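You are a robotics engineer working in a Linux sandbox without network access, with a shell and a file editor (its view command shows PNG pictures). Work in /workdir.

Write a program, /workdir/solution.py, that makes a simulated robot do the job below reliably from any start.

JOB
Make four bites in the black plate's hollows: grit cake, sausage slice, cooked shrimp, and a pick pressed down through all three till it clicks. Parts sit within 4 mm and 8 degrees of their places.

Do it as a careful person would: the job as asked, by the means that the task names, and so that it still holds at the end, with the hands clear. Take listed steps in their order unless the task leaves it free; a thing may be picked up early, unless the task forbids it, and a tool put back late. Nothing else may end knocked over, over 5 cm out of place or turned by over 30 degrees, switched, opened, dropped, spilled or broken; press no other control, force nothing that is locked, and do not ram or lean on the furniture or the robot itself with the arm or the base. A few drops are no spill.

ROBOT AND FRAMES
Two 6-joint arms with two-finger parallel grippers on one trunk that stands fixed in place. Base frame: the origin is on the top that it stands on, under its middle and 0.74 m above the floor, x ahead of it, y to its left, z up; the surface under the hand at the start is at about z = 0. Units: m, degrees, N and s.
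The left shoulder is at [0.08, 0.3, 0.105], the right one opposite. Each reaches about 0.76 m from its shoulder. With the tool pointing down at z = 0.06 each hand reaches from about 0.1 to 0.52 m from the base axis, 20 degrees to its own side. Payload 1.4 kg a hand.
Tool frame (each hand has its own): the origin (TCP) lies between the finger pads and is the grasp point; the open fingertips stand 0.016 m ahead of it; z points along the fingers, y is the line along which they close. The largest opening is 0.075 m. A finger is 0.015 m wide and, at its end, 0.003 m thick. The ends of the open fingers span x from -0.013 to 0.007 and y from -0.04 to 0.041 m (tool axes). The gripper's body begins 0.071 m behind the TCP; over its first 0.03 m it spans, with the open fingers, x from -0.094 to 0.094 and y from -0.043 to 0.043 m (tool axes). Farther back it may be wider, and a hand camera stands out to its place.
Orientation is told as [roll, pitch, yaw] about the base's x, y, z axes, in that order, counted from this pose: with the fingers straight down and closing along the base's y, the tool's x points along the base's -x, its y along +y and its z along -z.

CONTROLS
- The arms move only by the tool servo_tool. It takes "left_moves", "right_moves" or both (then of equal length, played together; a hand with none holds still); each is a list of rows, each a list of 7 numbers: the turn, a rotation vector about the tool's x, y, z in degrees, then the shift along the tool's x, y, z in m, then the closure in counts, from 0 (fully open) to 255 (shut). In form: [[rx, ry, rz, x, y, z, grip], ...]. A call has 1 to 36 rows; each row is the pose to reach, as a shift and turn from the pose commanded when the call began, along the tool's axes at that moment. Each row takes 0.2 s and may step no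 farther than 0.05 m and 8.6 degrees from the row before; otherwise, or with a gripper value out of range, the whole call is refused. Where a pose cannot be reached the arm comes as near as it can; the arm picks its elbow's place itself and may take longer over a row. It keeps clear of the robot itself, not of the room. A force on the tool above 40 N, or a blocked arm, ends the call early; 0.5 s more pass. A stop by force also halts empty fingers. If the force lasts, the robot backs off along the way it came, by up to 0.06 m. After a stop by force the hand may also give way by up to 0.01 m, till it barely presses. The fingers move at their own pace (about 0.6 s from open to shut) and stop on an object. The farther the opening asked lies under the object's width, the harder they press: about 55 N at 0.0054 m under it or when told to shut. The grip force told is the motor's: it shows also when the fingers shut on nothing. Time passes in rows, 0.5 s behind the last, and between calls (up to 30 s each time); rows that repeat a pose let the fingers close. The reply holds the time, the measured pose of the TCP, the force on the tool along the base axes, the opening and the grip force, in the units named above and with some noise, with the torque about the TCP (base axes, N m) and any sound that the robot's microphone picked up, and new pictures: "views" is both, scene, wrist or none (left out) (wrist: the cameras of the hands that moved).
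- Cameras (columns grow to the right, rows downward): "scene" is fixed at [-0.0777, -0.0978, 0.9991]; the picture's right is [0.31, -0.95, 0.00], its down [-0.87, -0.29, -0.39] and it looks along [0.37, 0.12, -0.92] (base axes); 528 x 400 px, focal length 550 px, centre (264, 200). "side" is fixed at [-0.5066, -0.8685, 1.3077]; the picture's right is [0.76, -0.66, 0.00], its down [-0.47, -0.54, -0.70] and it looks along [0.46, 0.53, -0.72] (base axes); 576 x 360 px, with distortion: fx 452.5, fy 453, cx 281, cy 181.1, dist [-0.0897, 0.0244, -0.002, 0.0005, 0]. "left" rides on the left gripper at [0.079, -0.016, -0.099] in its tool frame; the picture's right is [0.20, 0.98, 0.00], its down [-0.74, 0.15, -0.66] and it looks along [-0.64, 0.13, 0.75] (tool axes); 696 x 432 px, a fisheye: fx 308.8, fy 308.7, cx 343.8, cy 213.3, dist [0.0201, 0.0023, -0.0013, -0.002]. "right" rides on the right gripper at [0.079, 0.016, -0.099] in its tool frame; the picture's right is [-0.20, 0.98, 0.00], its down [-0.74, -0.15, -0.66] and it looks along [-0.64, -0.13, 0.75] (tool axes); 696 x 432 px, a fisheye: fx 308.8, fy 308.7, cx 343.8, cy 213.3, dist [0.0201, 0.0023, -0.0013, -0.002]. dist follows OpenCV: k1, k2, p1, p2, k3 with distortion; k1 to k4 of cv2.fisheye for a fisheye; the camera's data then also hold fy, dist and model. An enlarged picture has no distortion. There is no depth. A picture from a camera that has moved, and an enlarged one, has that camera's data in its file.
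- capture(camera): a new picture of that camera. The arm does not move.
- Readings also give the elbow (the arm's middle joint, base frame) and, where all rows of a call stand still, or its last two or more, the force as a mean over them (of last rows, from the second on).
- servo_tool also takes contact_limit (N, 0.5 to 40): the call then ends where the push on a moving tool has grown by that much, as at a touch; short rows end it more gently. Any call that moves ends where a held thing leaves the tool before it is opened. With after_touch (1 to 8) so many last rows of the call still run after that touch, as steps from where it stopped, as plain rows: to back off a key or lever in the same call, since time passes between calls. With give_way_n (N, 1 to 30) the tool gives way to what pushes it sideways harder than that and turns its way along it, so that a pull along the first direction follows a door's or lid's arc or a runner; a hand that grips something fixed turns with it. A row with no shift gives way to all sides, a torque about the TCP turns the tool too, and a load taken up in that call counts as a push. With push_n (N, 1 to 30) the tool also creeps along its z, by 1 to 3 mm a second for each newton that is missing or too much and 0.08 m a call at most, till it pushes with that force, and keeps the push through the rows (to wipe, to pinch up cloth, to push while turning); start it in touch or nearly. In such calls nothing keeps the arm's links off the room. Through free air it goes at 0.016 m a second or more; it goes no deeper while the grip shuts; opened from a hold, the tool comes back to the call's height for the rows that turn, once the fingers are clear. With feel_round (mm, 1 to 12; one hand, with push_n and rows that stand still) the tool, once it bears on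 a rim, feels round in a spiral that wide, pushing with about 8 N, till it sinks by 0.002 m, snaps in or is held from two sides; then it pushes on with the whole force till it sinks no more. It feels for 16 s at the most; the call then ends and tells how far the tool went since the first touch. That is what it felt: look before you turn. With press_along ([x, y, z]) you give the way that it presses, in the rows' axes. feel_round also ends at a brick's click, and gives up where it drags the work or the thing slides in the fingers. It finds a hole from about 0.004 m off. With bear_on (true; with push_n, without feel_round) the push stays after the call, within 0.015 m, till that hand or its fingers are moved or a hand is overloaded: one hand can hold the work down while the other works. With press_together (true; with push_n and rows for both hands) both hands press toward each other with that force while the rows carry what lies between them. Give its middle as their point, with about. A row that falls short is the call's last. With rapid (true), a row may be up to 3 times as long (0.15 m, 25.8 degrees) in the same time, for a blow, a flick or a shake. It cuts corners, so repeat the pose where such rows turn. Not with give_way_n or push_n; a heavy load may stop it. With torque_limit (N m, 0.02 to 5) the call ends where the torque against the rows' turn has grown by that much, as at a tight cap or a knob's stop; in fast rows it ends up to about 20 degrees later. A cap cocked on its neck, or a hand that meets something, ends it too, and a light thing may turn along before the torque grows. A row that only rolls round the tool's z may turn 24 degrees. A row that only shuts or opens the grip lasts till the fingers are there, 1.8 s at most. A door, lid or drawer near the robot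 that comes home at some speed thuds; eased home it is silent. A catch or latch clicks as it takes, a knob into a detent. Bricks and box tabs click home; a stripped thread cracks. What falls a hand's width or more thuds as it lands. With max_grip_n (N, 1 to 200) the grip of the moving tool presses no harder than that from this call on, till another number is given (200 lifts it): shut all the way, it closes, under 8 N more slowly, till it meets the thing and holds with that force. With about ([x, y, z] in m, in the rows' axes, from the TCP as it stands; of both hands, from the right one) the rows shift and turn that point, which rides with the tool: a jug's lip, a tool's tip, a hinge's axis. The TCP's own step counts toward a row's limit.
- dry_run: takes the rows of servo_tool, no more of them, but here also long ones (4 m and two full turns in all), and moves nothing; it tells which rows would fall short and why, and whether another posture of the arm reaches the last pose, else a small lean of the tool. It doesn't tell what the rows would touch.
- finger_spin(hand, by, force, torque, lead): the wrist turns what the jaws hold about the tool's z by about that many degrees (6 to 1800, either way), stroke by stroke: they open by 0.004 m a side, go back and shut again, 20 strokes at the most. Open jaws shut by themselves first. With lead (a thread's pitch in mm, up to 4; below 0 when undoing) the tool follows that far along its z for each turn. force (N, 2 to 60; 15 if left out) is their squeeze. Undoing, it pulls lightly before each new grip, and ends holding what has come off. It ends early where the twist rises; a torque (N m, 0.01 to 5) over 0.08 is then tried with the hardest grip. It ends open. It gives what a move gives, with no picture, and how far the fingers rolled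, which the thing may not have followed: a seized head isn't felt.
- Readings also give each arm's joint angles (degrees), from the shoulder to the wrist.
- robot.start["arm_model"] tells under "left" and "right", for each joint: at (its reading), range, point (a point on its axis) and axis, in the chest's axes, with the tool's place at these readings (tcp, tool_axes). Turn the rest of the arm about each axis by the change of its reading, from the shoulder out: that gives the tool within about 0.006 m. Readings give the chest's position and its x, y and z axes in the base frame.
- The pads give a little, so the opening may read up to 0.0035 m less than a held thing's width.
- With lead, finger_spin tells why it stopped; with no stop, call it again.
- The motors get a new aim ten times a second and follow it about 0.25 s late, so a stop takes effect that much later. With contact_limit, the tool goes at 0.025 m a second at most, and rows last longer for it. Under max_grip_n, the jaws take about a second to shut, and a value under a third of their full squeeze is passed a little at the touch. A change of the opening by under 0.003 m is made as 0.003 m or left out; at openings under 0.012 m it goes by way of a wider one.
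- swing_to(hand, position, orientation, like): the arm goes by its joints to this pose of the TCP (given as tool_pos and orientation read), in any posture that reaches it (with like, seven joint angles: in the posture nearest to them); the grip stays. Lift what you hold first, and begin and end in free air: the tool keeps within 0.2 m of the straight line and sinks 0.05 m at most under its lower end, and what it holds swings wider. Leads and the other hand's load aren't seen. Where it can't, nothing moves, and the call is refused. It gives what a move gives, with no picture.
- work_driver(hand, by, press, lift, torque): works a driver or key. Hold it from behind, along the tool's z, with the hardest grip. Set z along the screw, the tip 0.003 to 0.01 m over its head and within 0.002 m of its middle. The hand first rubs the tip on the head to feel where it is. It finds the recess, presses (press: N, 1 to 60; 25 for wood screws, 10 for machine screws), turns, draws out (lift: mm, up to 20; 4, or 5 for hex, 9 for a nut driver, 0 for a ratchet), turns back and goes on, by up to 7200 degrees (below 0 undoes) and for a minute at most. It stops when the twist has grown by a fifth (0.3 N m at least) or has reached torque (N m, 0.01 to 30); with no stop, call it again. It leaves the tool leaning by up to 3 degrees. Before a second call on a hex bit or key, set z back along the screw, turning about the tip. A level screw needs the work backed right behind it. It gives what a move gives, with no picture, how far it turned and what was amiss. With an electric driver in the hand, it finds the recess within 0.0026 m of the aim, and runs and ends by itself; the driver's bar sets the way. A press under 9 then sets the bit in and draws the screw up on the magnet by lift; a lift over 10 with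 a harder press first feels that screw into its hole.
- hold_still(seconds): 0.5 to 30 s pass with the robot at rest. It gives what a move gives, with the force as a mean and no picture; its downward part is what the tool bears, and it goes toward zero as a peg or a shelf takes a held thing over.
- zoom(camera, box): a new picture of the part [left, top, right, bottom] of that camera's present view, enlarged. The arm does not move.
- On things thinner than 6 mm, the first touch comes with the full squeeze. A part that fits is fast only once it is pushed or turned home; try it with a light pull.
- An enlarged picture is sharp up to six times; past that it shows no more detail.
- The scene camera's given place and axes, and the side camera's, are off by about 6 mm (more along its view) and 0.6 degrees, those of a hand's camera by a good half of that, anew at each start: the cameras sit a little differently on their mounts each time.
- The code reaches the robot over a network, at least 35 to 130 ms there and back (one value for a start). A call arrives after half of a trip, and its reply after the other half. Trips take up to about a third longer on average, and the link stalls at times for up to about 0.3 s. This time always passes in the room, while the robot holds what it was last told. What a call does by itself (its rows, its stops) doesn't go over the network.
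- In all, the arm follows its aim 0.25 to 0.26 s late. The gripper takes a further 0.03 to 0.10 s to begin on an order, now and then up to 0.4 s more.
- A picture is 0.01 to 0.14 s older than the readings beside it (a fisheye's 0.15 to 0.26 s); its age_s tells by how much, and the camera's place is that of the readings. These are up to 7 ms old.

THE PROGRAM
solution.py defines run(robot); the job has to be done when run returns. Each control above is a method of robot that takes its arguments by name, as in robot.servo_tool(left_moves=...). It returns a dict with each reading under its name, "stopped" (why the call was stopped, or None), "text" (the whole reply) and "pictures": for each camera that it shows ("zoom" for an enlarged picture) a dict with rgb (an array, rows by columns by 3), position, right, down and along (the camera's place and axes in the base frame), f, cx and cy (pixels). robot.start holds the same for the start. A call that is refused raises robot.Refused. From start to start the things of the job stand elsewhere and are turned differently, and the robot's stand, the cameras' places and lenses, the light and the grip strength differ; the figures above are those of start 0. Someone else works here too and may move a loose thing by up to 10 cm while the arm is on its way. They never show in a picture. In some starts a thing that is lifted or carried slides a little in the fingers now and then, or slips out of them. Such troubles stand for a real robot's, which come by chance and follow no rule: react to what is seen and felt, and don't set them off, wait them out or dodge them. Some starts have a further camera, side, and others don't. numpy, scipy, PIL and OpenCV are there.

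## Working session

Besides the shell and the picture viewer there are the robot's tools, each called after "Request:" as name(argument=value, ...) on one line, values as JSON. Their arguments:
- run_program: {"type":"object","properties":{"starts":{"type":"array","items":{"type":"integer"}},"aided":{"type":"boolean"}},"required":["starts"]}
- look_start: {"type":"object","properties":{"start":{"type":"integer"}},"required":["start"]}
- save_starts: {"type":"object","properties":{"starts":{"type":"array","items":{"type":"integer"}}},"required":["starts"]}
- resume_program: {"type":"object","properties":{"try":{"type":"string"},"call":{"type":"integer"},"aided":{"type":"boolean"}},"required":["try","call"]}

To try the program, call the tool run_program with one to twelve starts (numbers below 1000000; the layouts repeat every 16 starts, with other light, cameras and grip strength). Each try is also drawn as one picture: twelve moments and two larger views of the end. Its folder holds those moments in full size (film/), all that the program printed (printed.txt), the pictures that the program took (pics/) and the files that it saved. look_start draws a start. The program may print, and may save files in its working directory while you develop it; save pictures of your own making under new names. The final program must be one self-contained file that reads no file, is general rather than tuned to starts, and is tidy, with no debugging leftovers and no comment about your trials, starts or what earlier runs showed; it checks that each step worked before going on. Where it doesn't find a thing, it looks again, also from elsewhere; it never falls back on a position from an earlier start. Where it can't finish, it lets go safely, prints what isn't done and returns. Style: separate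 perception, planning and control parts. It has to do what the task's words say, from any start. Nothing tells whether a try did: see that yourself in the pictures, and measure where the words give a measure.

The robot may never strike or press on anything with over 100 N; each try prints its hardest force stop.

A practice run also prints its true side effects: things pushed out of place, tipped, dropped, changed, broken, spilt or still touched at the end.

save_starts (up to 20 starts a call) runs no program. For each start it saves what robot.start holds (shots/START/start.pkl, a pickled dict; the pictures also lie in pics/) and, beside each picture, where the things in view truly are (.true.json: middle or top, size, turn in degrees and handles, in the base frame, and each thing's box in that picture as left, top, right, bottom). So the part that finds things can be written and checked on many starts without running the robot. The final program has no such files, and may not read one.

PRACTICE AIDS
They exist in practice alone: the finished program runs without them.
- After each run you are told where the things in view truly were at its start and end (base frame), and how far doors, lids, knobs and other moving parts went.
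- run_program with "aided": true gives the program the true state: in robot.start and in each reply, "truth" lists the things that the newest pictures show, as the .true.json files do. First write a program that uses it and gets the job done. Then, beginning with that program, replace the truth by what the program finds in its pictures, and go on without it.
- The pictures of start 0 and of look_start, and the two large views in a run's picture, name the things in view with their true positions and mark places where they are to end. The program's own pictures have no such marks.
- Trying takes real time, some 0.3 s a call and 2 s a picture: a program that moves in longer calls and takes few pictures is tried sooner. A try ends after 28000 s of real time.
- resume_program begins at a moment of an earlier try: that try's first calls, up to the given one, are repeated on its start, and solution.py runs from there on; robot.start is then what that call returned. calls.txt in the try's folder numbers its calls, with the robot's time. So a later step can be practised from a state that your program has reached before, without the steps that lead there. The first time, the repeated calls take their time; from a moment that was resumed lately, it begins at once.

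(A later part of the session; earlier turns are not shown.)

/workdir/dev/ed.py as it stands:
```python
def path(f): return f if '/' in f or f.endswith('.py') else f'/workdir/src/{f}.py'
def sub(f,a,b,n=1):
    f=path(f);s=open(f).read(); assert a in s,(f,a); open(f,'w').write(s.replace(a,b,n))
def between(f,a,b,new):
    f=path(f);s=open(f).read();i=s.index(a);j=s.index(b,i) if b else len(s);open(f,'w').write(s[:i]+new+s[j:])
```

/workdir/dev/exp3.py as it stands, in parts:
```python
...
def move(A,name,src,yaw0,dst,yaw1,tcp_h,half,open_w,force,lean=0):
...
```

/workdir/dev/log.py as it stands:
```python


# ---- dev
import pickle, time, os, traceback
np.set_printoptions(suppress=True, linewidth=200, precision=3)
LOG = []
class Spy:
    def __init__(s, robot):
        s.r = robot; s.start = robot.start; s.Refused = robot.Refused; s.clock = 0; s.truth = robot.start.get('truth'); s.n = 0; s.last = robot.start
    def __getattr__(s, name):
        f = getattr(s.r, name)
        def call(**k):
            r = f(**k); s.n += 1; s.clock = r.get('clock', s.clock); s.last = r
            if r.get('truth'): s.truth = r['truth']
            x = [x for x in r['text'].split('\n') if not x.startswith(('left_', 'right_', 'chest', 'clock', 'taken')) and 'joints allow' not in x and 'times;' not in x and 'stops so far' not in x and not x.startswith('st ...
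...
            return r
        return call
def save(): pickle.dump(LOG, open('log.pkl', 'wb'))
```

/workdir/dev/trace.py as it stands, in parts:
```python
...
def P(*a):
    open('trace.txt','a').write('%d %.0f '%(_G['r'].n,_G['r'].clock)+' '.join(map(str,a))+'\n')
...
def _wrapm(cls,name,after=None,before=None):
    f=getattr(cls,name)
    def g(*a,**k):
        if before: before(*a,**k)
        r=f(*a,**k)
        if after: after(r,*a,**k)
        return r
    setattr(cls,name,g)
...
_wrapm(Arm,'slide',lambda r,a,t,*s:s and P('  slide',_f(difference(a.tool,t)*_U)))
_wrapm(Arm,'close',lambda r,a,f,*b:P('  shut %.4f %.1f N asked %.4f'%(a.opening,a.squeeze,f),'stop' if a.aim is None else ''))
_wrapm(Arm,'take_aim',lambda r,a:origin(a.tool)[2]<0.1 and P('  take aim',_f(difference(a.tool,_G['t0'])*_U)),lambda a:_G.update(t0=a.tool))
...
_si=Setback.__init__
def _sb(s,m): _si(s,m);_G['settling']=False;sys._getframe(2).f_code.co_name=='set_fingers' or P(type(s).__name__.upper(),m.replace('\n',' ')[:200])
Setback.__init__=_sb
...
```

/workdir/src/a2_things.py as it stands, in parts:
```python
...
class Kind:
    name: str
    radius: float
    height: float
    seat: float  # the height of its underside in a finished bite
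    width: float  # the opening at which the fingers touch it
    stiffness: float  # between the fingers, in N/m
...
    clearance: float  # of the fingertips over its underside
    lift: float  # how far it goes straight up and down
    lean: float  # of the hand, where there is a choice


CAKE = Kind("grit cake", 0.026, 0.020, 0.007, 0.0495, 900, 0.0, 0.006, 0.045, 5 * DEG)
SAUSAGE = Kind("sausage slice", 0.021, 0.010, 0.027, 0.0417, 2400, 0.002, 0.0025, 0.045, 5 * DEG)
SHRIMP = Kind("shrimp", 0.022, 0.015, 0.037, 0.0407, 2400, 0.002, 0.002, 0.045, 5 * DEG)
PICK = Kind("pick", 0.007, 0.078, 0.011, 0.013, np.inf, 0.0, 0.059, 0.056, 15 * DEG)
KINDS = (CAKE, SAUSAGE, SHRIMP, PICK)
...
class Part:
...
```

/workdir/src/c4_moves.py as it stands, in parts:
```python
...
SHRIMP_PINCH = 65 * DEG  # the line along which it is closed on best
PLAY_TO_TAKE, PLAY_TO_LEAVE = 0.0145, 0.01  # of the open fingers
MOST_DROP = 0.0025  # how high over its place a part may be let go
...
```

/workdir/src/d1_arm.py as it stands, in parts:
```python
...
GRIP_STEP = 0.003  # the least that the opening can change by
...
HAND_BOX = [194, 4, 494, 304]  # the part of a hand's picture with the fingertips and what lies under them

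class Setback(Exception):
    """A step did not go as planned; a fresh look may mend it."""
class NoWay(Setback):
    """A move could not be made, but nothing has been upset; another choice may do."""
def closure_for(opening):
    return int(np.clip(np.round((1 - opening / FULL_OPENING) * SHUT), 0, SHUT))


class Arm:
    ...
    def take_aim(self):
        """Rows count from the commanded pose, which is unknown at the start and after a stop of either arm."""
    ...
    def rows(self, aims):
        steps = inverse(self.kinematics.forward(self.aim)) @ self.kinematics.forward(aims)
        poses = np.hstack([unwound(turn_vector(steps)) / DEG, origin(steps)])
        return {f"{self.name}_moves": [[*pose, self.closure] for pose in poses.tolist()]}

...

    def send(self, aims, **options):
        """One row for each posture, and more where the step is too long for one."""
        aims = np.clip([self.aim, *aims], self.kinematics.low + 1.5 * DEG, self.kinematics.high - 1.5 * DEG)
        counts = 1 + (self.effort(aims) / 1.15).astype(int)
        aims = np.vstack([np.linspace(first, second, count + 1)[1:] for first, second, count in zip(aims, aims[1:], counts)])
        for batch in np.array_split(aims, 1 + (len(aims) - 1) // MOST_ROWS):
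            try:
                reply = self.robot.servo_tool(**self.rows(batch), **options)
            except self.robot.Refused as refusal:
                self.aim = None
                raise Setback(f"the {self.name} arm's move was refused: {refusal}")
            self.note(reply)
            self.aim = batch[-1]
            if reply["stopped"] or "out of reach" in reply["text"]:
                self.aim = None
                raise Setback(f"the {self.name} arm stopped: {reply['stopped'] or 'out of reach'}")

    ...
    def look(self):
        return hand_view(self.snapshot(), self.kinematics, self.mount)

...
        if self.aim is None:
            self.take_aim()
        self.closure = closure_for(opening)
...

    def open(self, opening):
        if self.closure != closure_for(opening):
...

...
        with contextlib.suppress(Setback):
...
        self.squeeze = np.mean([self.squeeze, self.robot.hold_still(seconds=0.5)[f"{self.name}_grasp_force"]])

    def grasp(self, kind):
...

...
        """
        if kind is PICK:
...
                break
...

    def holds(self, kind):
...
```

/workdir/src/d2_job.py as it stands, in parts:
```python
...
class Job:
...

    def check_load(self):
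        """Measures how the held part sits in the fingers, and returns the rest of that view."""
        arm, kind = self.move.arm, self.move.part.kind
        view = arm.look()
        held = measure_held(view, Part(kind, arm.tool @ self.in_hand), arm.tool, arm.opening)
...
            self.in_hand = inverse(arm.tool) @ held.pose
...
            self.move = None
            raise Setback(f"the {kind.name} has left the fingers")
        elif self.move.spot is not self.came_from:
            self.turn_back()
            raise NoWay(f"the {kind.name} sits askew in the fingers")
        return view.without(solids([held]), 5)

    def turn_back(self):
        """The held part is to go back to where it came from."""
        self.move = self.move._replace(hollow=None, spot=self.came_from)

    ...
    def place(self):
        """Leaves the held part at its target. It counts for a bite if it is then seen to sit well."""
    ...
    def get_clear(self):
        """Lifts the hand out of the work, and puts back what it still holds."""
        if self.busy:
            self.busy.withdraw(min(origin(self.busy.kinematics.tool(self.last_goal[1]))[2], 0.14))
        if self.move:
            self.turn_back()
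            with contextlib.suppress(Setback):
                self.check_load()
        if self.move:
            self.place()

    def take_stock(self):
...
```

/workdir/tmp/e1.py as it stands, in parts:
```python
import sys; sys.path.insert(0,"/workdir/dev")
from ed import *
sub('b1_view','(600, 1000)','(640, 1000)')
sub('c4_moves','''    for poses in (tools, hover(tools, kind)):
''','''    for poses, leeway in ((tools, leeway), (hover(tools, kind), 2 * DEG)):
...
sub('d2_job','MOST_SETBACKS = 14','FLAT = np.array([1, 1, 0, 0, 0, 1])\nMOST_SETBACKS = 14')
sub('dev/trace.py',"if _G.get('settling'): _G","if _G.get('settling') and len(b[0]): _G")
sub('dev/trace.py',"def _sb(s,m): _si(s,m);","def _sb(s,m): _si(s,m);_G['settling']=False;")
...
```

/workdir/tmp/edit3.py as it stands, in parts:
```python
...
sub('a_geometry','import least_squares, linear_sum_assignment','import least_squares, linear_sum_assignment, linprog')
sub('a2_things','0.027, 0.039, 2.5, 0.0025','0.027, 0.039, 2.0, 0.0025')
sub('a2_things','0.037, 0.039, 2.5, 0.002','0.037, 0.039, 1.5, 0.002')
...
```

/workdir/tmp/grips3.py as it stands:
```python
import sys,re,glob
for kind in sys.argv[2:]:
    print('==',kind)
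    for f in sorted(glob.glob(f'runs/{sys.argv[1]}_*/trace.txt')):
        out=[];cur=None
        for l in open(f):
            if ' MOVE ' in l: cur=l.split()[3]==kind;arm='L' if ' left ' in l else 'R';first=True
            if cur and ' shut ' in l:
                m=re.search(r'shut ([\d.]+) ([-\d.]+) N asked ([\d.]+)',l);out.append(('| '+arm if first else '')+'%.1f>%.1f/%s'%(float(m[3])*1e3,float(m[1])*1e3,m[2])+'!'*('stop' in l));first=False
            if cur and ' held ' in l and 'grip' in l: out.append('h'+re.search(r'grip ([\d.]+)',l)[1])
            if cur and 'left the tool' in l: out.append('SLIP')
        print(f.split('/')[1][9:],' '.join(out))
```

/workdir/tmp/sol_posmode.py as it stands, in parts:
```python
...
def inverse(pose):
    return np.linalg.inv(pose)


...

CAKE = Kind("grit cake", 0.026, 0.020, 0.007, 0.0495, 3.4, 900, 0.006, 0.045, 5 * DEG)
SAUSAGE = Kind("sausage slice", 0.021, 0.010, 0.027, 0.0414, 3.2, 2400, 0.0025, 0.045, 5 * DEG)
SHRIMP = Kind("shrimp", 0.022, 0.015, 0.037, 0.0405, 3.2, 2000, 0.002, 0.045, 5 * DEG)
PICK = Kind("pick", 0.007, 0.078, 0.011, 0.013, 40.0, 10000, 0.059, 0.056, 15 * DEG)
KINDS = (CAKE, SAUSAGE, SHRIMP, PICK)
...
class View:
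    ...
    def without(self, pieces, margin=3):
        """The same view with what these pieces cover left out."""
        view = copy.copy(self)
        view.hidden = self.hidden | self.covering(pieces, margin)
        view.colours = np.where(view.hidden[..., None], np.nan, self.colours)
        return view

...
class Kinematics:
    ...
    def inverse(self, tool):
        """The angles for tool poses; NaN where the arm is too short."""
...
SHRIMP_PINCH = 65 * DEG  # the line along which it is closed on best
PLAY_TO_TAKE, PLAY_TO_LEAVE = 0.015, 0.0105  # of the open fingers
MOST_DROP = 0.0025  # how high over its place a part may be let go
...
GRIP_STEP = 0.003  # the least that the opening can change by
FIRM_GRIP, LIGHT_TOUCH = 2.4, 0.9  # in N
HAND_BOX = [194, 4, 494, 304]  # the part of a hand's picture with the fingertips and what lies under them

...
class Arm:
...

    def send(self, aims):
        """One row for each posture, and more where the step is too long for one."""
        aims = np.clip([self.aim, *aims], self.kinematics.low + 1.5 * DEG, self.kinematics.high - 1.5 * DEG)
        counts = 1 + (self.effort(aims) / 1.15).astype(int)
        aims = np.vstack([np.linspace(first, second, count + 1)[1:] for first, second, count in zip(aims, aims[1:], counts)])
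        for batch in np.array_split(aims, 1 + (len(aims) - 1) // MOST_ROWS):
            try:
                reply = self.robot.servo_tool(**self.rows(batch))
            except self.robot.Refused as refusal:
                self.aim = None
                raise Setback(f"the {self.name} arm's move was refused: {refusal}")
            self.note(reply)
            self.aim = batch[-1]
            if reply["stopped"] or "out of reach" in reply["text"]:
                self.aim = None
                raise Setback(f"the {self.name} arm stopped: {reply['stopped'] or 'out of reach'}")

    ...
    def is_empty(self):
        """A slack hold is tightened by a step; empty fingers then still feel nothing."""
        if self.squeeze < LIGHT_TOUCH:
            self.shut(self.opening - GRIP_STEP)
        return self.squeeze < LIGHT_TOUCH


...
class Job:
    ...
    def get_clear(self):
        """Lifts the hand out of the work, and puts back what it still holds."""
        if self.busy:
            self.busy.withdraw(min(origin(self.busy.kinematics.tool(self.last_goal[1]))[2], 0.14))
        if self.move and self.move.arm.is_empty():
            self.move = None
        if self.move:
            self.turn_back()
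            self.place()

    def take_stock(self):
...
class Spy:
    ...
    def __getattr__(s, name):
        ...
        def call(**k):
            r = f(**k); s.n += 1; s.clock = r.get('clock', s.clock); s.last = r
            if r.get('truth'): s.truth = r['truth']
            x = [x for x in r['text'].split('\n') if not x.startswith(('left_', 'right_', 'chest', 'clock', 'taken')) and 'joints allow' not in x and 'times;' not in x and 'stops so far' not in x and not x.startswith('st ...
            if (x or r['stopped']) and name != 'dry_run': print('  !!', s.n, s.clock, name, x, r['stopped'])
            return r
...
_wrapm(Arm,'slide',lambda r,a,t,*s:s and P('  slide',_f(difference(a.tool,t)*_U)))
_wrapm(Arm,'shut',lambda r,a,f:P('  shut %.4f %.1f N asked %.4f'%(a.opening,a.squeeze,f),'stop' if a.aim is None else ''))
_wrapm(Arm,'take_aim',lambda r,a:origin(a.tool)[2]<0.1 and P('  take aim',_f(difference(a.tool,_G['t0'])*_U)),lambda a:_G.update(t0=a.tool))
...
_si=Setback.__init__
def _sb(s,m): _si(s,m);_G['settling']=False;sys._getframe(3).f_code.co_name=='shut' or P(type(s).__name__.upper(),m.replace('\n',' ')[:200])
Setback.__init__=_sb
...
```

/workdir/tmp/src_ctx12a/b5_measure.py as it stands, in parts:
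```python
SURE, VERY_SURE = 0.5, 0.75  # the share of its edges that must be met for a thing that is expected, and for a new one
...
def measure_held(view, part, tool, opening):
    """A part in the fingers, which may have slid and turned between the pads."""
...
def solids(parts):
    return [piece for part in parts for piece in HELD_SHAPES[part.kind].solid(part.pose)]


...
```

```bash
cd /workdir && cat > tmp/e.py <<'EOF'
import sys; sys.path.insert(0,"/workdir/dev")
from ed import *
between('a2_things','    width: float  # the opening','    clearance:','''    width: float  # the opening at which the fingers touch it
    stiffness: float  # between the fingers, in N/m
    run_in: float  # from so much wider, one step of the fingers holds it without a dent
''')
sub('a2_things','0.0495, 3.4, 900,','0.0495, 900, 0.0,')
sub('a2_things','0.0414, 3.2, 2400,','0.0417, 2400, 0.002,')
sub('a2_things','0.0405, 3.2, 2000,','0.0407, 2400, 0.002,')
sub('a2_things','0.013, 40.0, 10000,','0.013, np.inf, 0.0,')
sub('c4_moves','PLAY_TO_TAKE, PLAY_TO_LEAVE = 0.015, 0.0105','PLAY_TO_TAKE, PLAY_TO_LEAVE = 0.0145, 0.01')
sub('d1_arm','''FIRM_GRIP, LIGHT_TOUCH = 2.4, 0.9  # in N
''','''LIGHT_TOUCH, FOOD_LIMIT, FIRM_GRIP, PICK_GRIP, NO_LIMIT = 0.9, 1.5, 2.0, 40, 200  # in N
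''')
sub('d1_arm',"def send(self, aims):","def send(self, aims, **options):")
sub('d1_arm',"servo_tool(**self.rows(batch))","servo_tool(**self.rows(batch), **options)")
between('d1_arm','    def open(self, opening):',None,'''    def set_fingers(self, opening, limit=NO_LIMIT):
        if self.aim is None:
            self.take_aim()
        self.closure = closure_for(opening)
        self.send([self.aim] * 2, max_grip_n=limit)

    def open(self, opening):
        if self.closure != closure_for(opening):
            self.set_fingers(opening)

    def close(self, opening, limit=NO_LIMIT):
        """The robot may take a soft part's give for its loss and stop, which does no harm here."""
        with contextlib.suppress(Setback):
            self.set_fingers(opening, limit)
        self.squeeze = np.mean([self.squeeze, self.robot.hold_still(seconds=0.5)[f"{self.name}_grasp_force"]])

    def grasp(self, kind):
        """One step of the fingers from a touch would dent food, so they take a single one from just outside it.

        While the hold is too light, they begin anew from where the part was felt.
        """
        if kind is PICK:
            return self.close(0, PICK_GRIP)
        start = kind.width + kind.run_in
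        for _ in range(7):
            self.close(start)
            if self.squeeze < LIGHT_TOUCH and self.opening > start - 0.001:
                self.close(self.opening - 0.8 * GRIP_STEP, FOOD_LIMIT)
            if self.squeeze > FIRM_GRIP:
                break
            start = self.opening + self.squeeze / kind.stiffness + kind.run_in
            self.open(start + 2 * GRIP_STEP)

    def holds(self, kind):
        return self.squeeze > LIGHT_TOUCH and 0.75 < self.opening / kind.width < 1.1
''')
between('d2_job','    def check_load(self):','    def turn_back','''    def check_load(self):
        """Measures how the held part sits in the fingers, and returns the rest of that view."""
        arm, kind = self.move.arm, self.move.part.kind
        view = arm.look()
        held = measure_held(view, Part(kind, arm.tool @ self.in_hand), arm.tool, arm.opening)
        if held.score > (0.8 * SURE if arm.holds(kind) else VERY_SURE):
            self.in_hand = inverse(arm.tool) @ held.pose
        elif not arm.holds(kind):
            self.move = None
            raise Setback(f"the {kind.name} has left the fingers")
        elif self.move.spot is not self.came_from:
            self.turn_back()
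            raise NoWay(f"the {kind.name} sits askew in the fingers")
        return view.without(solids([held]), 5)

''')
sub('d2_job','''        if self.move and self.move.arm.is_empty():
            self.move = None
        if self.move:
            self.turn_back()
            self.place()
''','''        if self.move:
            self.turn_back()
            with contextlib.suppress(Setback):
                self.check_load()
        if self.move:
            self.place()
''')
sub('dev/trace.py',"_wrapm(Arm,'shut',lambda r,a,f:P(","_wrapm(Arm,'close',lambda r,a,f,*b:P(")
sub('dev/trace.py',"co_name=='shut'","co_name=='set_fingers'")
sub('dev/trace.py',"_si(s,m);_G['settling']=False;sys._getframe(3)","_si(s,m);_G['settling']=False;sys._getframe(2)")
sub('dev/log.py',"if (x or r['stopped']) and name != 'dry_run': print('  !!', s.n, s.clock, name, x, r['stopped'])","if (x and x != ['heard: snap'] or r['stopped']) and name != 'dry_run': print('  !!', s.n, s.clock, name, str(x)[:150], str(r['stopped'])[:60])")
EOF
python tmp/e.py; grep -n "SURE *=\|SURE, " src/*; grep -h "held" runs/048_*/trace.txt | grep "grip 0\.[0-9] " | cut -c1-150; grep -h " held " runs/052_*/trace.txt | grep "grip [01]\.[0-9] " | cut -c1-150;  sed -n '/def measure_held/,$p' src/b5_measure.py; python tmp/grips3.py 052 grit | cut -c1-250
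```

```text
src/b5_measure.py:3:SURE, VERY_SURE = 0.5, 0.75  # the share of its edges that must be met for a thing that is expected, and for a new one
104 151   held grit d(tool) [0.5 0.2 2.1 0.0 0.0 -0.0] sup 0.91 tilt 0.9 grip 0.2 vs true [-0.8 1.3 40.1] tilt 0
227 340   held shri d(tool) [0.4 1.3 -0.1 0.0 -0.2 0.5] sup 0.71 tilt 0.7 grip 1.9 vs true [2.0 -4.8 2.6] tilt 1 yaw -1
512 673   held saus d(tool) [0.5 0.3 0.5 -0.0 -0.0 -0.0] sup 0.81 tilt 0.1 grip 1.0 vs true [0.1 1.1 -1.9] tilt 0
515 676   held saus d(tool) [0.4 -0.1 -0.2 -0.0 -0.0 -0.0] sup 0.91 tilt 0.3 grip 1.1 vs true [-0.3 0.6 -0.2] tilt 1
398 464   held saus d(tool) [0.4 0.3 1.9 -0.0 -0.0 -0.0] sup 0.89 tilt 0.7 grip 0.9 vs true [0.1 -1.7 -1.9] tilt 1
401 467   held saus d(tool) [0.3 0.6 1.6 0.0 0.0 -0.0] sup 0.83 tilt 0.7 grip 0.9 vs true [0.9 -1.6 -1.5] tilt 1
370 479   held saus d(tool) [0.0 0.2 0.4 -0.0 0.0 -0.0] sup 0.91 tilt 0.4 grip 1.9 vs true [0.6 2.4 -0.1] tilt 0
373 483   held saus d(tool) [-0.1 -0.1 -0.1 0.0 -0.0 -0.0] sup 0.76 tilt 0.7 grip 1.3 vs true [0.6 1.2 0.7] tilt 1
154 189   held grit d(tool) [0.0 -0.0 0.9 0.0 0.0 0.0] sup 0.91 tilt 0.2 grip 1.9 vs true [0.7 1.5 -1.5] tilt 0
493 686   held shri d(tool) [0.2 0.1 0.5 1.3 0.4 5.1] sup 0.73 tilt 0.6 grip 1.3 vs true [-0.1 -0.6 -0.3] tilt 1 yaw 0
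496 688   held shri d(tool) [-0.2 0.1 0.1 0.5 -0.2 1.2] sup 0.71 tilt 0.1 grip 1.3 vs true [-0.5 -0.1 -0.3] tilt 0 yaw -1
124 158   held grit d(tool) [-0.1 -0.2 0.1 -0.0 0.0 0.0] sup 0.91 tilt 0.3 grip 1.9 vs true [-0.6 -0.9 -1.0] tilt 0
417 598   held saus d(tool) [0.3 -0.8 0.1 0.0 0.0 -0.0] sup 0.66 tilt 0.5 grip 1.3 vs true [0.8 -0.8 5.0] tilt 11
def measure_held(view, part, tool, opening):
    """A part in the fingers, which may have slid and turned between the pads."""
    shape, across, upward = HELD_SHAPES[part.kind], tool[:3, 1], part.pose[:3, 2]
    if part.kind is SHRIMP:
        shape = shape.squashed(across @ part.pose[:3, :3], np.clip(opening / SHRIMP_WIDTH, 0.8, 1))
    axes = np.column_stack([np.cross(across, upward), across, upward])
    lever = apply(tool, PAD_POINT) - origin(part.pose)
    turns = np.array({SHRIMP: (0.5, 1, 6), PICK: (1.5, 4, 0.01)}.get(part.kind, (0.01,) * 3)) * DEG
    freedom = np.block([[axes, np.cross(lever, axes.T).T], [0 * axes, axes]]) * [0.0007, 0.0007, 0.002, *turns]
    if part.kind is PICK:
        starts, reaches = shifted(part.pose, np.outer([0, -0.004, -0.008], upward)), (24, 16, 10, 6, 4, 3, 3)
    else:
        starts, reaches = [part.pose, search(view, shape, part.pose, 0.01, trial_turns(part.kind))[0]], (10, 6, 4, 3, 3)
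    fit = best_fit(refine(view, shape, start, freedom @ freedom.T, reaches, part.pose) for start in starts)
    return Part(part.kind, fit.pose, fit.support)


def measure_plate(view, plate):
    """The plate in a hand's view, near where it is expected."""
    pose = search(view, PLATE_SHAPE, plate, 0.012)[0]
    return refine(view, PLATE_SHAPE, pose, spread(0.004, 0.0015, 0.1, 1))


def solids(parts):
    return [piece for part in parts for piece in HELD_SHAPES[part.kind].solid(part.pose)]


def is_among(part, others):
    return any(apart(part.pose, other.pose) < 0.02 for other in others)
== grit
10 | R45.7>45.5/3.7! h3.1 h3.3 | L45.7>45.4/3.4! h3.7 h3.6 | L45.7>45.8/2.8 h2.8 h3.6 | L45.7>44.9/3.0! h3.6 h3.0
12 | L45.7>44.4/4.0! h4.1 h4.5 | L45.7>44.2/4.7! h4.5 h5.1 | L45.7>44.7/2.6 h3.2 h4.1 | L45.7>46.9/3.2! h4.1 h4.3
20 | L45.7>44.5/3.4! h3.7 h3.2 | L45.7>46.2/3.1 h2.8 h2.3 | R45.7>45.6/3.9! h3.6 h4.4 | L45.7>45.2/4.5! h4.4 h3.9
22 | L45.7>43.9/5.4! h5.9 h5.6 | L45.7>44.9/4.5! h3.5 h4.0 | L45.7>46.9/1.6! 43.7>43.2/4.7! h5.4 h5.5 | L45.7>44.6/5.5! h5.4 h5.1
23 | R45.7>44.5/4.2! h4.3 h3.9 | R45.7>46.0/2.3 44.6>42.4/5.7! h4.0 h4.0 | L45.7>43.9/4.9! h5.0 h4.7 | L45.7>44.8/3.0! h3.4 h3.4
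24 | L45.7>44.0/4.9! h4.6 h4.7 | L45.7>44.7/2.7! h3.0 h2.9 | L45.7>44.0/4.2! h4.5 h4.7 | L45.7>45.5/2.7! h2.6 h2.5
25 | L45.7>43.4/4.2! h3.5 h2.9 | L45.7>43.9/5.5! h5.0 h5.0 | L45.7>43.7/3.0! h1.9 h2.1 | L45.7>43.9/5.7! h5.6 h6.2
30 | L45.7>44.9/4.3! h4.4 h4.6 | L45.7>44.2/4.5! h4.0 h4.5 | L45.7>45.7/3.6 h3.5 h4.0 | R45.7>44.4/4.4! h4.2 h4.6
32 | L45.7>45.0/5.7! h6.0 h5.4 | L45.7>45.4/1.2! 43.3>43.2/10.3! h1.9 h2.0 | L45.7>46.1/3.7 h3.8 h3.4 | L45.7>45.0/5.4! h5.2 h5.6
35 | L45.7>44.2/6.1! h6.0 h6.2 | L45.7>46.2/3.9 h3.9 h3.3 | L45.7>44.2/5.6! h5.3 h5.5 | L45.7>46.2/4.0 h4.3 h3.7
36 | R45.7>44.6/6.0! h5.8 h6.4 | L45.7>44.0/5.3! h4.6 h5.1 | L45.7>44.3/5.8! h5.8 h6.1 | L45.7>45.1/4.8! h4.5 h4.7
4 | L45.7>44.2/2.9! h3.3 h3.1 | L45.7>45.6/2.8! h2.5 h2.9 | L45.7>45.2/3.4! h3.8 h3.5 | R45.7>44.5/3.6! h2.7 h3.0
```

```bash
cd /workdir && ls && ls src dev && wc -l src/* && cat dev/build.sh && cat src/d1_arm.py
```

```text
dev
pics
runs
shots
solution.py
src
start0
tmp
dev:
build.sh
ed.py
exp2.py
exp3.py
exp_head.py
kin.py
lib.py
log.py
show.py
trace.py
u.py

src:
a2_things.py
a_geometry.py
b0_shapes.py
b1_view.py
b2_find.py
b3_fit.py
b4_calibrate.py
b5_measure.py
c1_kinematics.py
c2_room.py
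c3_world.py
c4_moves.py
d1_arm.py
d2_job.py
   48 src/a2_things.py
  111 src/a_geometry.py
  112 src/b0_shapes.py
  133 src/b1_view.py
   74 src/b2_find.py
   68 src/b3_fit.py
   57 src/b4_calibrate.py
   46 src/b5_measure.py
   97 src/c1_kinematics.py
  148 src/c2_room.py
  132 src/c3_world.py
  135 src/c4_moves.py
  237 src/d1_arm.py
  419 src/d2_job.py
 1817 total
#!/bin/bash
# usage: build.sh [tail files]
cd /workdir; cat src/a_geometry.py src/a2_things.py src/b1_view.py src/b0_shapes.py src/b[2-9]*.py src/c*.py src/d*.py "$@" > ${OUT:-solution.py}


# ========================================================================================= control

BACKLASH = np.array([0.16, 0.04, 0.01, 0.03, 0.07, 0.04]) * DEG
FRICTION_LAG = np.array([0.24, 0.53, 0.55, 0.55, 0.48, 0.38]) * DEG + BACKLASH
STIFFNESS = np.array([80, 150, 70, 40, 20, 10])
RUN_UPS = np.array(list(itertools.product(*[[-1.9, -1.2, -0.7, 0.7, 1.2, 1.9]] * 5, [0.8]))) * DEG
ROW_SHIFT, ROW_TURN, MOST_ROWS = 0.04, 7 * DEG, 36
SHUT = 255
GRIP_STEP = 0.003  # the least that the opening can change by
LIGHT_TOUCH, FOOD_LIMIT, FIRM_GRIP, PICK_GRIP, NO_LIMIT = 0.9, 1.5, 2.0, 40, 200  # in N
HAND_BOX = [194, 4, 494, 304]  # the part of a hand's picture with the fingertips and what lies under them


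class Setback(Exception):
    """A step did not go as planned; a fresh look may mend it."""


class NoWay(Setback):
    """A move could not be made, but nothing has been upset; another choice may do."""


def closure_for(opening):
    return int(np.clip(np.round((1 - opening / FULL_OPENING) * SHUT), 0, SHUT))


class Arm:
    """Moves one arm by its joints, making up for their friction."""

    def __init__(self, robot, name):
        self.robot, self.name = robot, name
        self.kinematics = Kinematics(robot.start["arm_model"][name], robot.start["chest position"])
        self.way = np.zeros(6)  # that each joint last moved
        self.snapped = self.calibrated = False
        self.note(robot.start)
        self.mount = inverse(self.kinematics.forward(self.angles)) @ camera_pose(robot.start["pictures"][name])
        self.aim = None
        self.closure = 0
        self.lag = np.array([-FRICTION_LAG, FRICTION_LAG])

    def note(self, reply):
        axes = Rotation.from_euler("xyz", reply[f"{self.name}_orientation"], degrees=True).as_matrix() @ FINGERS_DOWN
        self.angles = self.kinematics.inverse(frame(reply[f"{self.name}_tool_pos"], axes)) - BACKLASH * self.way
        self.opening = reply[f"{self.name}_opening"]
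        self.squeeze = reply[f"{self.name}_grasp_force"]
        self.snapped |= any(sound in str(reply.get("heard")) for sound in ("snap", "click"))

    @property
    def tool(self):
        return self.kinematics.tool(self.angles)

    def take_aim(self):
        """Rows count from the commanded pose, which is unknown at the start and after a stop of either arm."""
        angles = np.clip(self.angles, self.kinematics.low + 2 * DEG, self.kinematics.high - 2 * DEG)
        pose = self.kinematics.forward(angles)
        orientation = Rotation.from_matrix(pose[:3, :3] @ FINGERS_DOWN).as_euler("xyz", degrees=True)
        try:
            self.note(self.robot.swing_to(hand=self.name, position=origin(pose).tolist(), orientation=orientation.tolist()))
        except self.robot.Refused:
            self.note(self.robot.hold_still(seconds=0.5))
        self.aim = angles

    def rows(self, aims):
        steps = inverse(self.kinematics.forward(self.aim)) @ self.kinematics.forward(aims)
        poses = np.hstack([unwound(turn_vector(steps)) / DEG, origin(steps)])
        return {f"{self.name}_moves": [[*pose, self.closure] for pose in poses.tolist()]}

    def first_barred(self, postures):
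        """The index of the first of these postures that the robot would not let the arm reach, if any."""
        if self.aim is None:
            self.take_aim()
        try:
            short = re.search(r"fall short: row (\d+)", self.robot.dry_run(**self.rows(postures))["text"])
        except self.robot.Refused:
            return 0
        return int(short[1]) - 1 if short else None

    def barred_leg(self, route):
        each = MOST_ROWS // (len(route) - 1)
        index = self.first_barred(np.vstack([np.linspace(*leg, each + 1)[1:] for leg in zip(route, route[1:])]))
        return None if index is None else index // each

    def may_go(self, tools):
        """Whether the robot lets the arm go to these poses, and a little nearer to its body."""
        out, across = self.kinematics.bearings(self.angles[0])
        postures = self.kinematics.solve(np.array([shifted(tool, 0.004 * way) for tool in tools for way in (-out, across, -across)]))
        postures = postures[self.kinematics.margin(postures) > 2 * DEG]
        return len(postures) > 0 and self.first_barred(postures) is None

    def send(self, aims, **options):
        """One row for each posture, and more where the step is too long for one."""
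        aims = np.clip([self.aim, *aims], self.kinematics.low + 1.5 * DEG, self.kinematics.high - 1.5 * DEG)
        counts = 1 + (self.effort(aims) / 1.15).astype(int)
        aims = np.vstack([np.linspace(first, second, count + 1)[1:] for first, second, count in zip(aims, aims[1:], counts)])
        for batch in np.array_split(aims, 1 + (len(aims) - 1) // MOST_ROWS):
            try:
                reply = self.robot.servo_tool(**self.rows(batch), **options)
            except self.robot.Refused as refusal:
                self.aim = None
                raise Setback(f"the {self.name} arm's move was refused: {refusal}")
            self.note(reply)
            self.aim = batch[-1]
            if reply["stopped"] or "out of reach" in reply["text"]:
                self.aim = None
                raise Setback(f"the {self.name} arm stopped: {reply['stopped'] or 'out of reach'}")

    def effort(self, path):
        """How many rows each step of a path is worth."""
        poses = self.kinematics.forward(path)
        steps = difference(poses[1:], poses[:-1])
        return np.max([np.linalg.norm(steps[:, :3], axis=1) / ROW_SHIFT, np.linalg.norm(steps[:, 3:], axis=1) / ROW_TURN,
                       abs(np.diff(path, axis=0)).max(1) / ROW_TURN], axis=0)

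    def follow(self, path, still=0.12 * DEG):
        """Goes through postures; each joint that moves is led by its lag in that direction."""
        if self.aim is None:
            self.take_aim()
        aims, last = [self.aim], self.angles
        for angles in path:
            moving = (abs(angles - last) > still) | (np.sign(angles - last) == self.way)
            self.way, last = np.where(moving, np.sign(angles - last), self.way), np.where(moving, angles, last)
            aims.append(np.where(moving, angles + np.where(self.way > 0, self.lag[1], self.lag[0]), aims[-1]))
        self.send(aims[1:] + aims[-1:])

    def travel(self, route):
        """Along straight lines in the joints, gathering and losing speed gently."""
        fine = np.vstack([np.linspace(first, second, 40) for first, second in zip([self.angles, *route[1:-1]], route[1:])])
        marks = np.r_[0, np.cumsum(self.effort(fine) + 1e-9)]
        count = int(marks[-1]) + 3
        speeds = np.minimum(np.minimum(np.arange(1, count + 1), np.arange(count, 0, -1)), 3)
        stops = np.cumsum([*speeds, 0, 0]) / speeds.sum() * marks[-1]
        self.follow(np.column_stack([np.interp(stops, marks, column) for column in fine.T]))

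    def line(self, tool, step):
        """Postures on the straight way to a pose of the tool."""
        change = difference(tool, self.tool)
        count = 1 + int(max(np.linalg.norm(change[:3]) / step, np.linalg.norm(change[3:]) / (3 * DEG)))
        path = self.kinematics.solve(nudged(self.tool, np.outer(np.arange(1, count + 1) / count, change)))
        if self.kinematics.margin(path).min() < 0:
            raise Setback(f"the {self.name} arm cannot reach there")
        return path

    def slide(self, tool, step=0.012):
        self.follow(self.line(tool, step))

    def rise(self, height, slope=0.0):
        """Up as far as the arm can, and away from the shoulder by slope."""
        way = UP + slope * self.kinematics.bearings(self.angles[0])[0]
        path = self.kinematics.solve(shifted(self.tool, np.outer(np.linspace(0, height, 2 + int(height / 0.008))[1:], way)))
        self.follow(path[np.logical_and.accumulate((self.kinematics.margin(path) > 2 * DEG) & (path[:, 2] > 10 * DEG))])

    def withdraw(self, height):
        """Up out of the work to this height; outward as well where the way straight up is barred."""
        for slope in (0, 0.4, 1.0):
            with contextlib.suppress(Setback):
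                return self.rise(max(height - origin(self.tool)[2], 0.005), slope)

    def settle(self, tool, point=(0, 0, 0), sideways=0.0007, upright=0.0015, tries=7, blocked=0.005):
        """Brings a point of the tool to its place from above with all joints sliding, which repeats well.

        Returns the miss. It does not try again where the tool stays higher than blocked.
        """
        goal, spot = self.line(tool, 1.0)[-1], frame(point)
        motion = difference(self.kinematics.tool(goal + 1e-5 * np.eye(6)) @ spot, self.kinematics.tool(goal) @ spot).T / 1e-5
        moves = RUN_UPS @ motion[:3].T
        run_up = RUN_UPS[np.argmin(np.linalg.norm(moves[:, :2], axis=1) + 0.3 * abs(moves[:, 2] - 0.007))]
        weights = 1 / np.array([0.0003] * 3 + [0.3 * DEG] * 3)
        gain = np.linalg.pinv(np.vstack([motion * weights[:, None], np.eye(6) / (0.15 * DEG)]))[:, :6] * weights
        sides = (run_up < 0).astype(int), np.arange(6)
        for _ in range(tries):
            lead_in = self.line(self.kinematics.tool(goal + run_up), 0.015)
            self.follow([*lead_in, *(goal + np.outer([1, 0.6, 0.3, 0.1, 0], run_up))])
            miss = difference(tool @ spot, self.tool @ spot)
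            if miss[2] < -blocked:
                break
            self.lag[sides] = np.clip(self.lag[sides] + 0.5 * gain @ miss, *np.sort(np.outer([0, 2.2], -np.sign(run_up) * FRICTION_LAG), axis=0))
            if np.linalg.norm(miss[:2]) < sideways and abs(miss[2]) < upright:
                break
        return miss

    def press(self, tool, forces):
        """Presses straight down from this pose, harder step by step, until something clicks. Tells whether it did."""
        drift = np.zeros(6)
        for force in forces:
            drift[2] = difference(self.tool, tool)[2] - 0.001
            angles = self.kinematics.solve(nudged(tool, drift))
            torques = -force * self.kinematics.jacobian(angles)[2]
            aim = angles + torques / STIFFNESS + np.clip(torques / 0.5, -1, 1) * FRICTION_LAG
            self.send(self.aim + np.outer([1 / 3, 2 / 3, 1, 1, 1], aim - self.aim))
            if self.snapped:
                break
            drift += [0.6, 0.6, 0, 0.4, 0.4, 0.4] * difference(tool, self.tool)
        self.send(np.linspace(self.aim, self.angles, 4)[1:])
        return self.snapped

    def snapshot(self):
        return Snapshot(self.robot.zoom(camera=self.name, box=HAND_BOX)["pictures"]["zoom"], self.angles, self.opening)

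    def look(self):
        return hand_view(self.snapshot(), self.kinematics, self.mount)

    def set_fingers(self, opening, limit=NO_LIMIT):
        if self.aim is None:
            self.take_aim()
        self.closure = closure_for(opening)
        self.send([self.aim] * 2, max_grip_n=limit)

    def open(self, opening):
        if self.closure != closure_for(opening):
            self.set_fingers(opening)

    def close(self, opening, limit=NO_LIMIT):
        """The robot may take a soft part's give for its loss and stop, which does no harm here."""
        with contextlib.suppress(Setback):
            self.set_fingers(opening, limit)
        self.squeeze = np.mean([self.squeeze, self.robot.hold_still(seconds=0.5)[f"{self.name}_grasp_force"]])

    def grasp(self, kind):
        """One step of the fingers from a touch would dent food, so they take a single one from just outside it.

        While the hold is too light, they begin anew from where the part was felt.
        """
        if kind is PICK:
            return self.close(0, PICK_GRIP)
        start = kind.width + kind.run_in
        for _ in range(7):
            self.close(start)
            if self.squeeze < LIGHT_TOUCH and self.opening > start - 0.001:
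                self.close(self.opening - 0.8 * GRIP_STEP, FOOD_LIMIT)
            if self.squeeze > FIRM_GRIP:
                break
            start = self.opening + self.squeeze / kind.stiffness + kind.run_in
            self.open(start + 2 * GRIP_STEP)

    def holds(self, kind):
        return self.squeeze > LIGHT_TOUCH and 0.75 < self.opening / kind.width < 1.1
```

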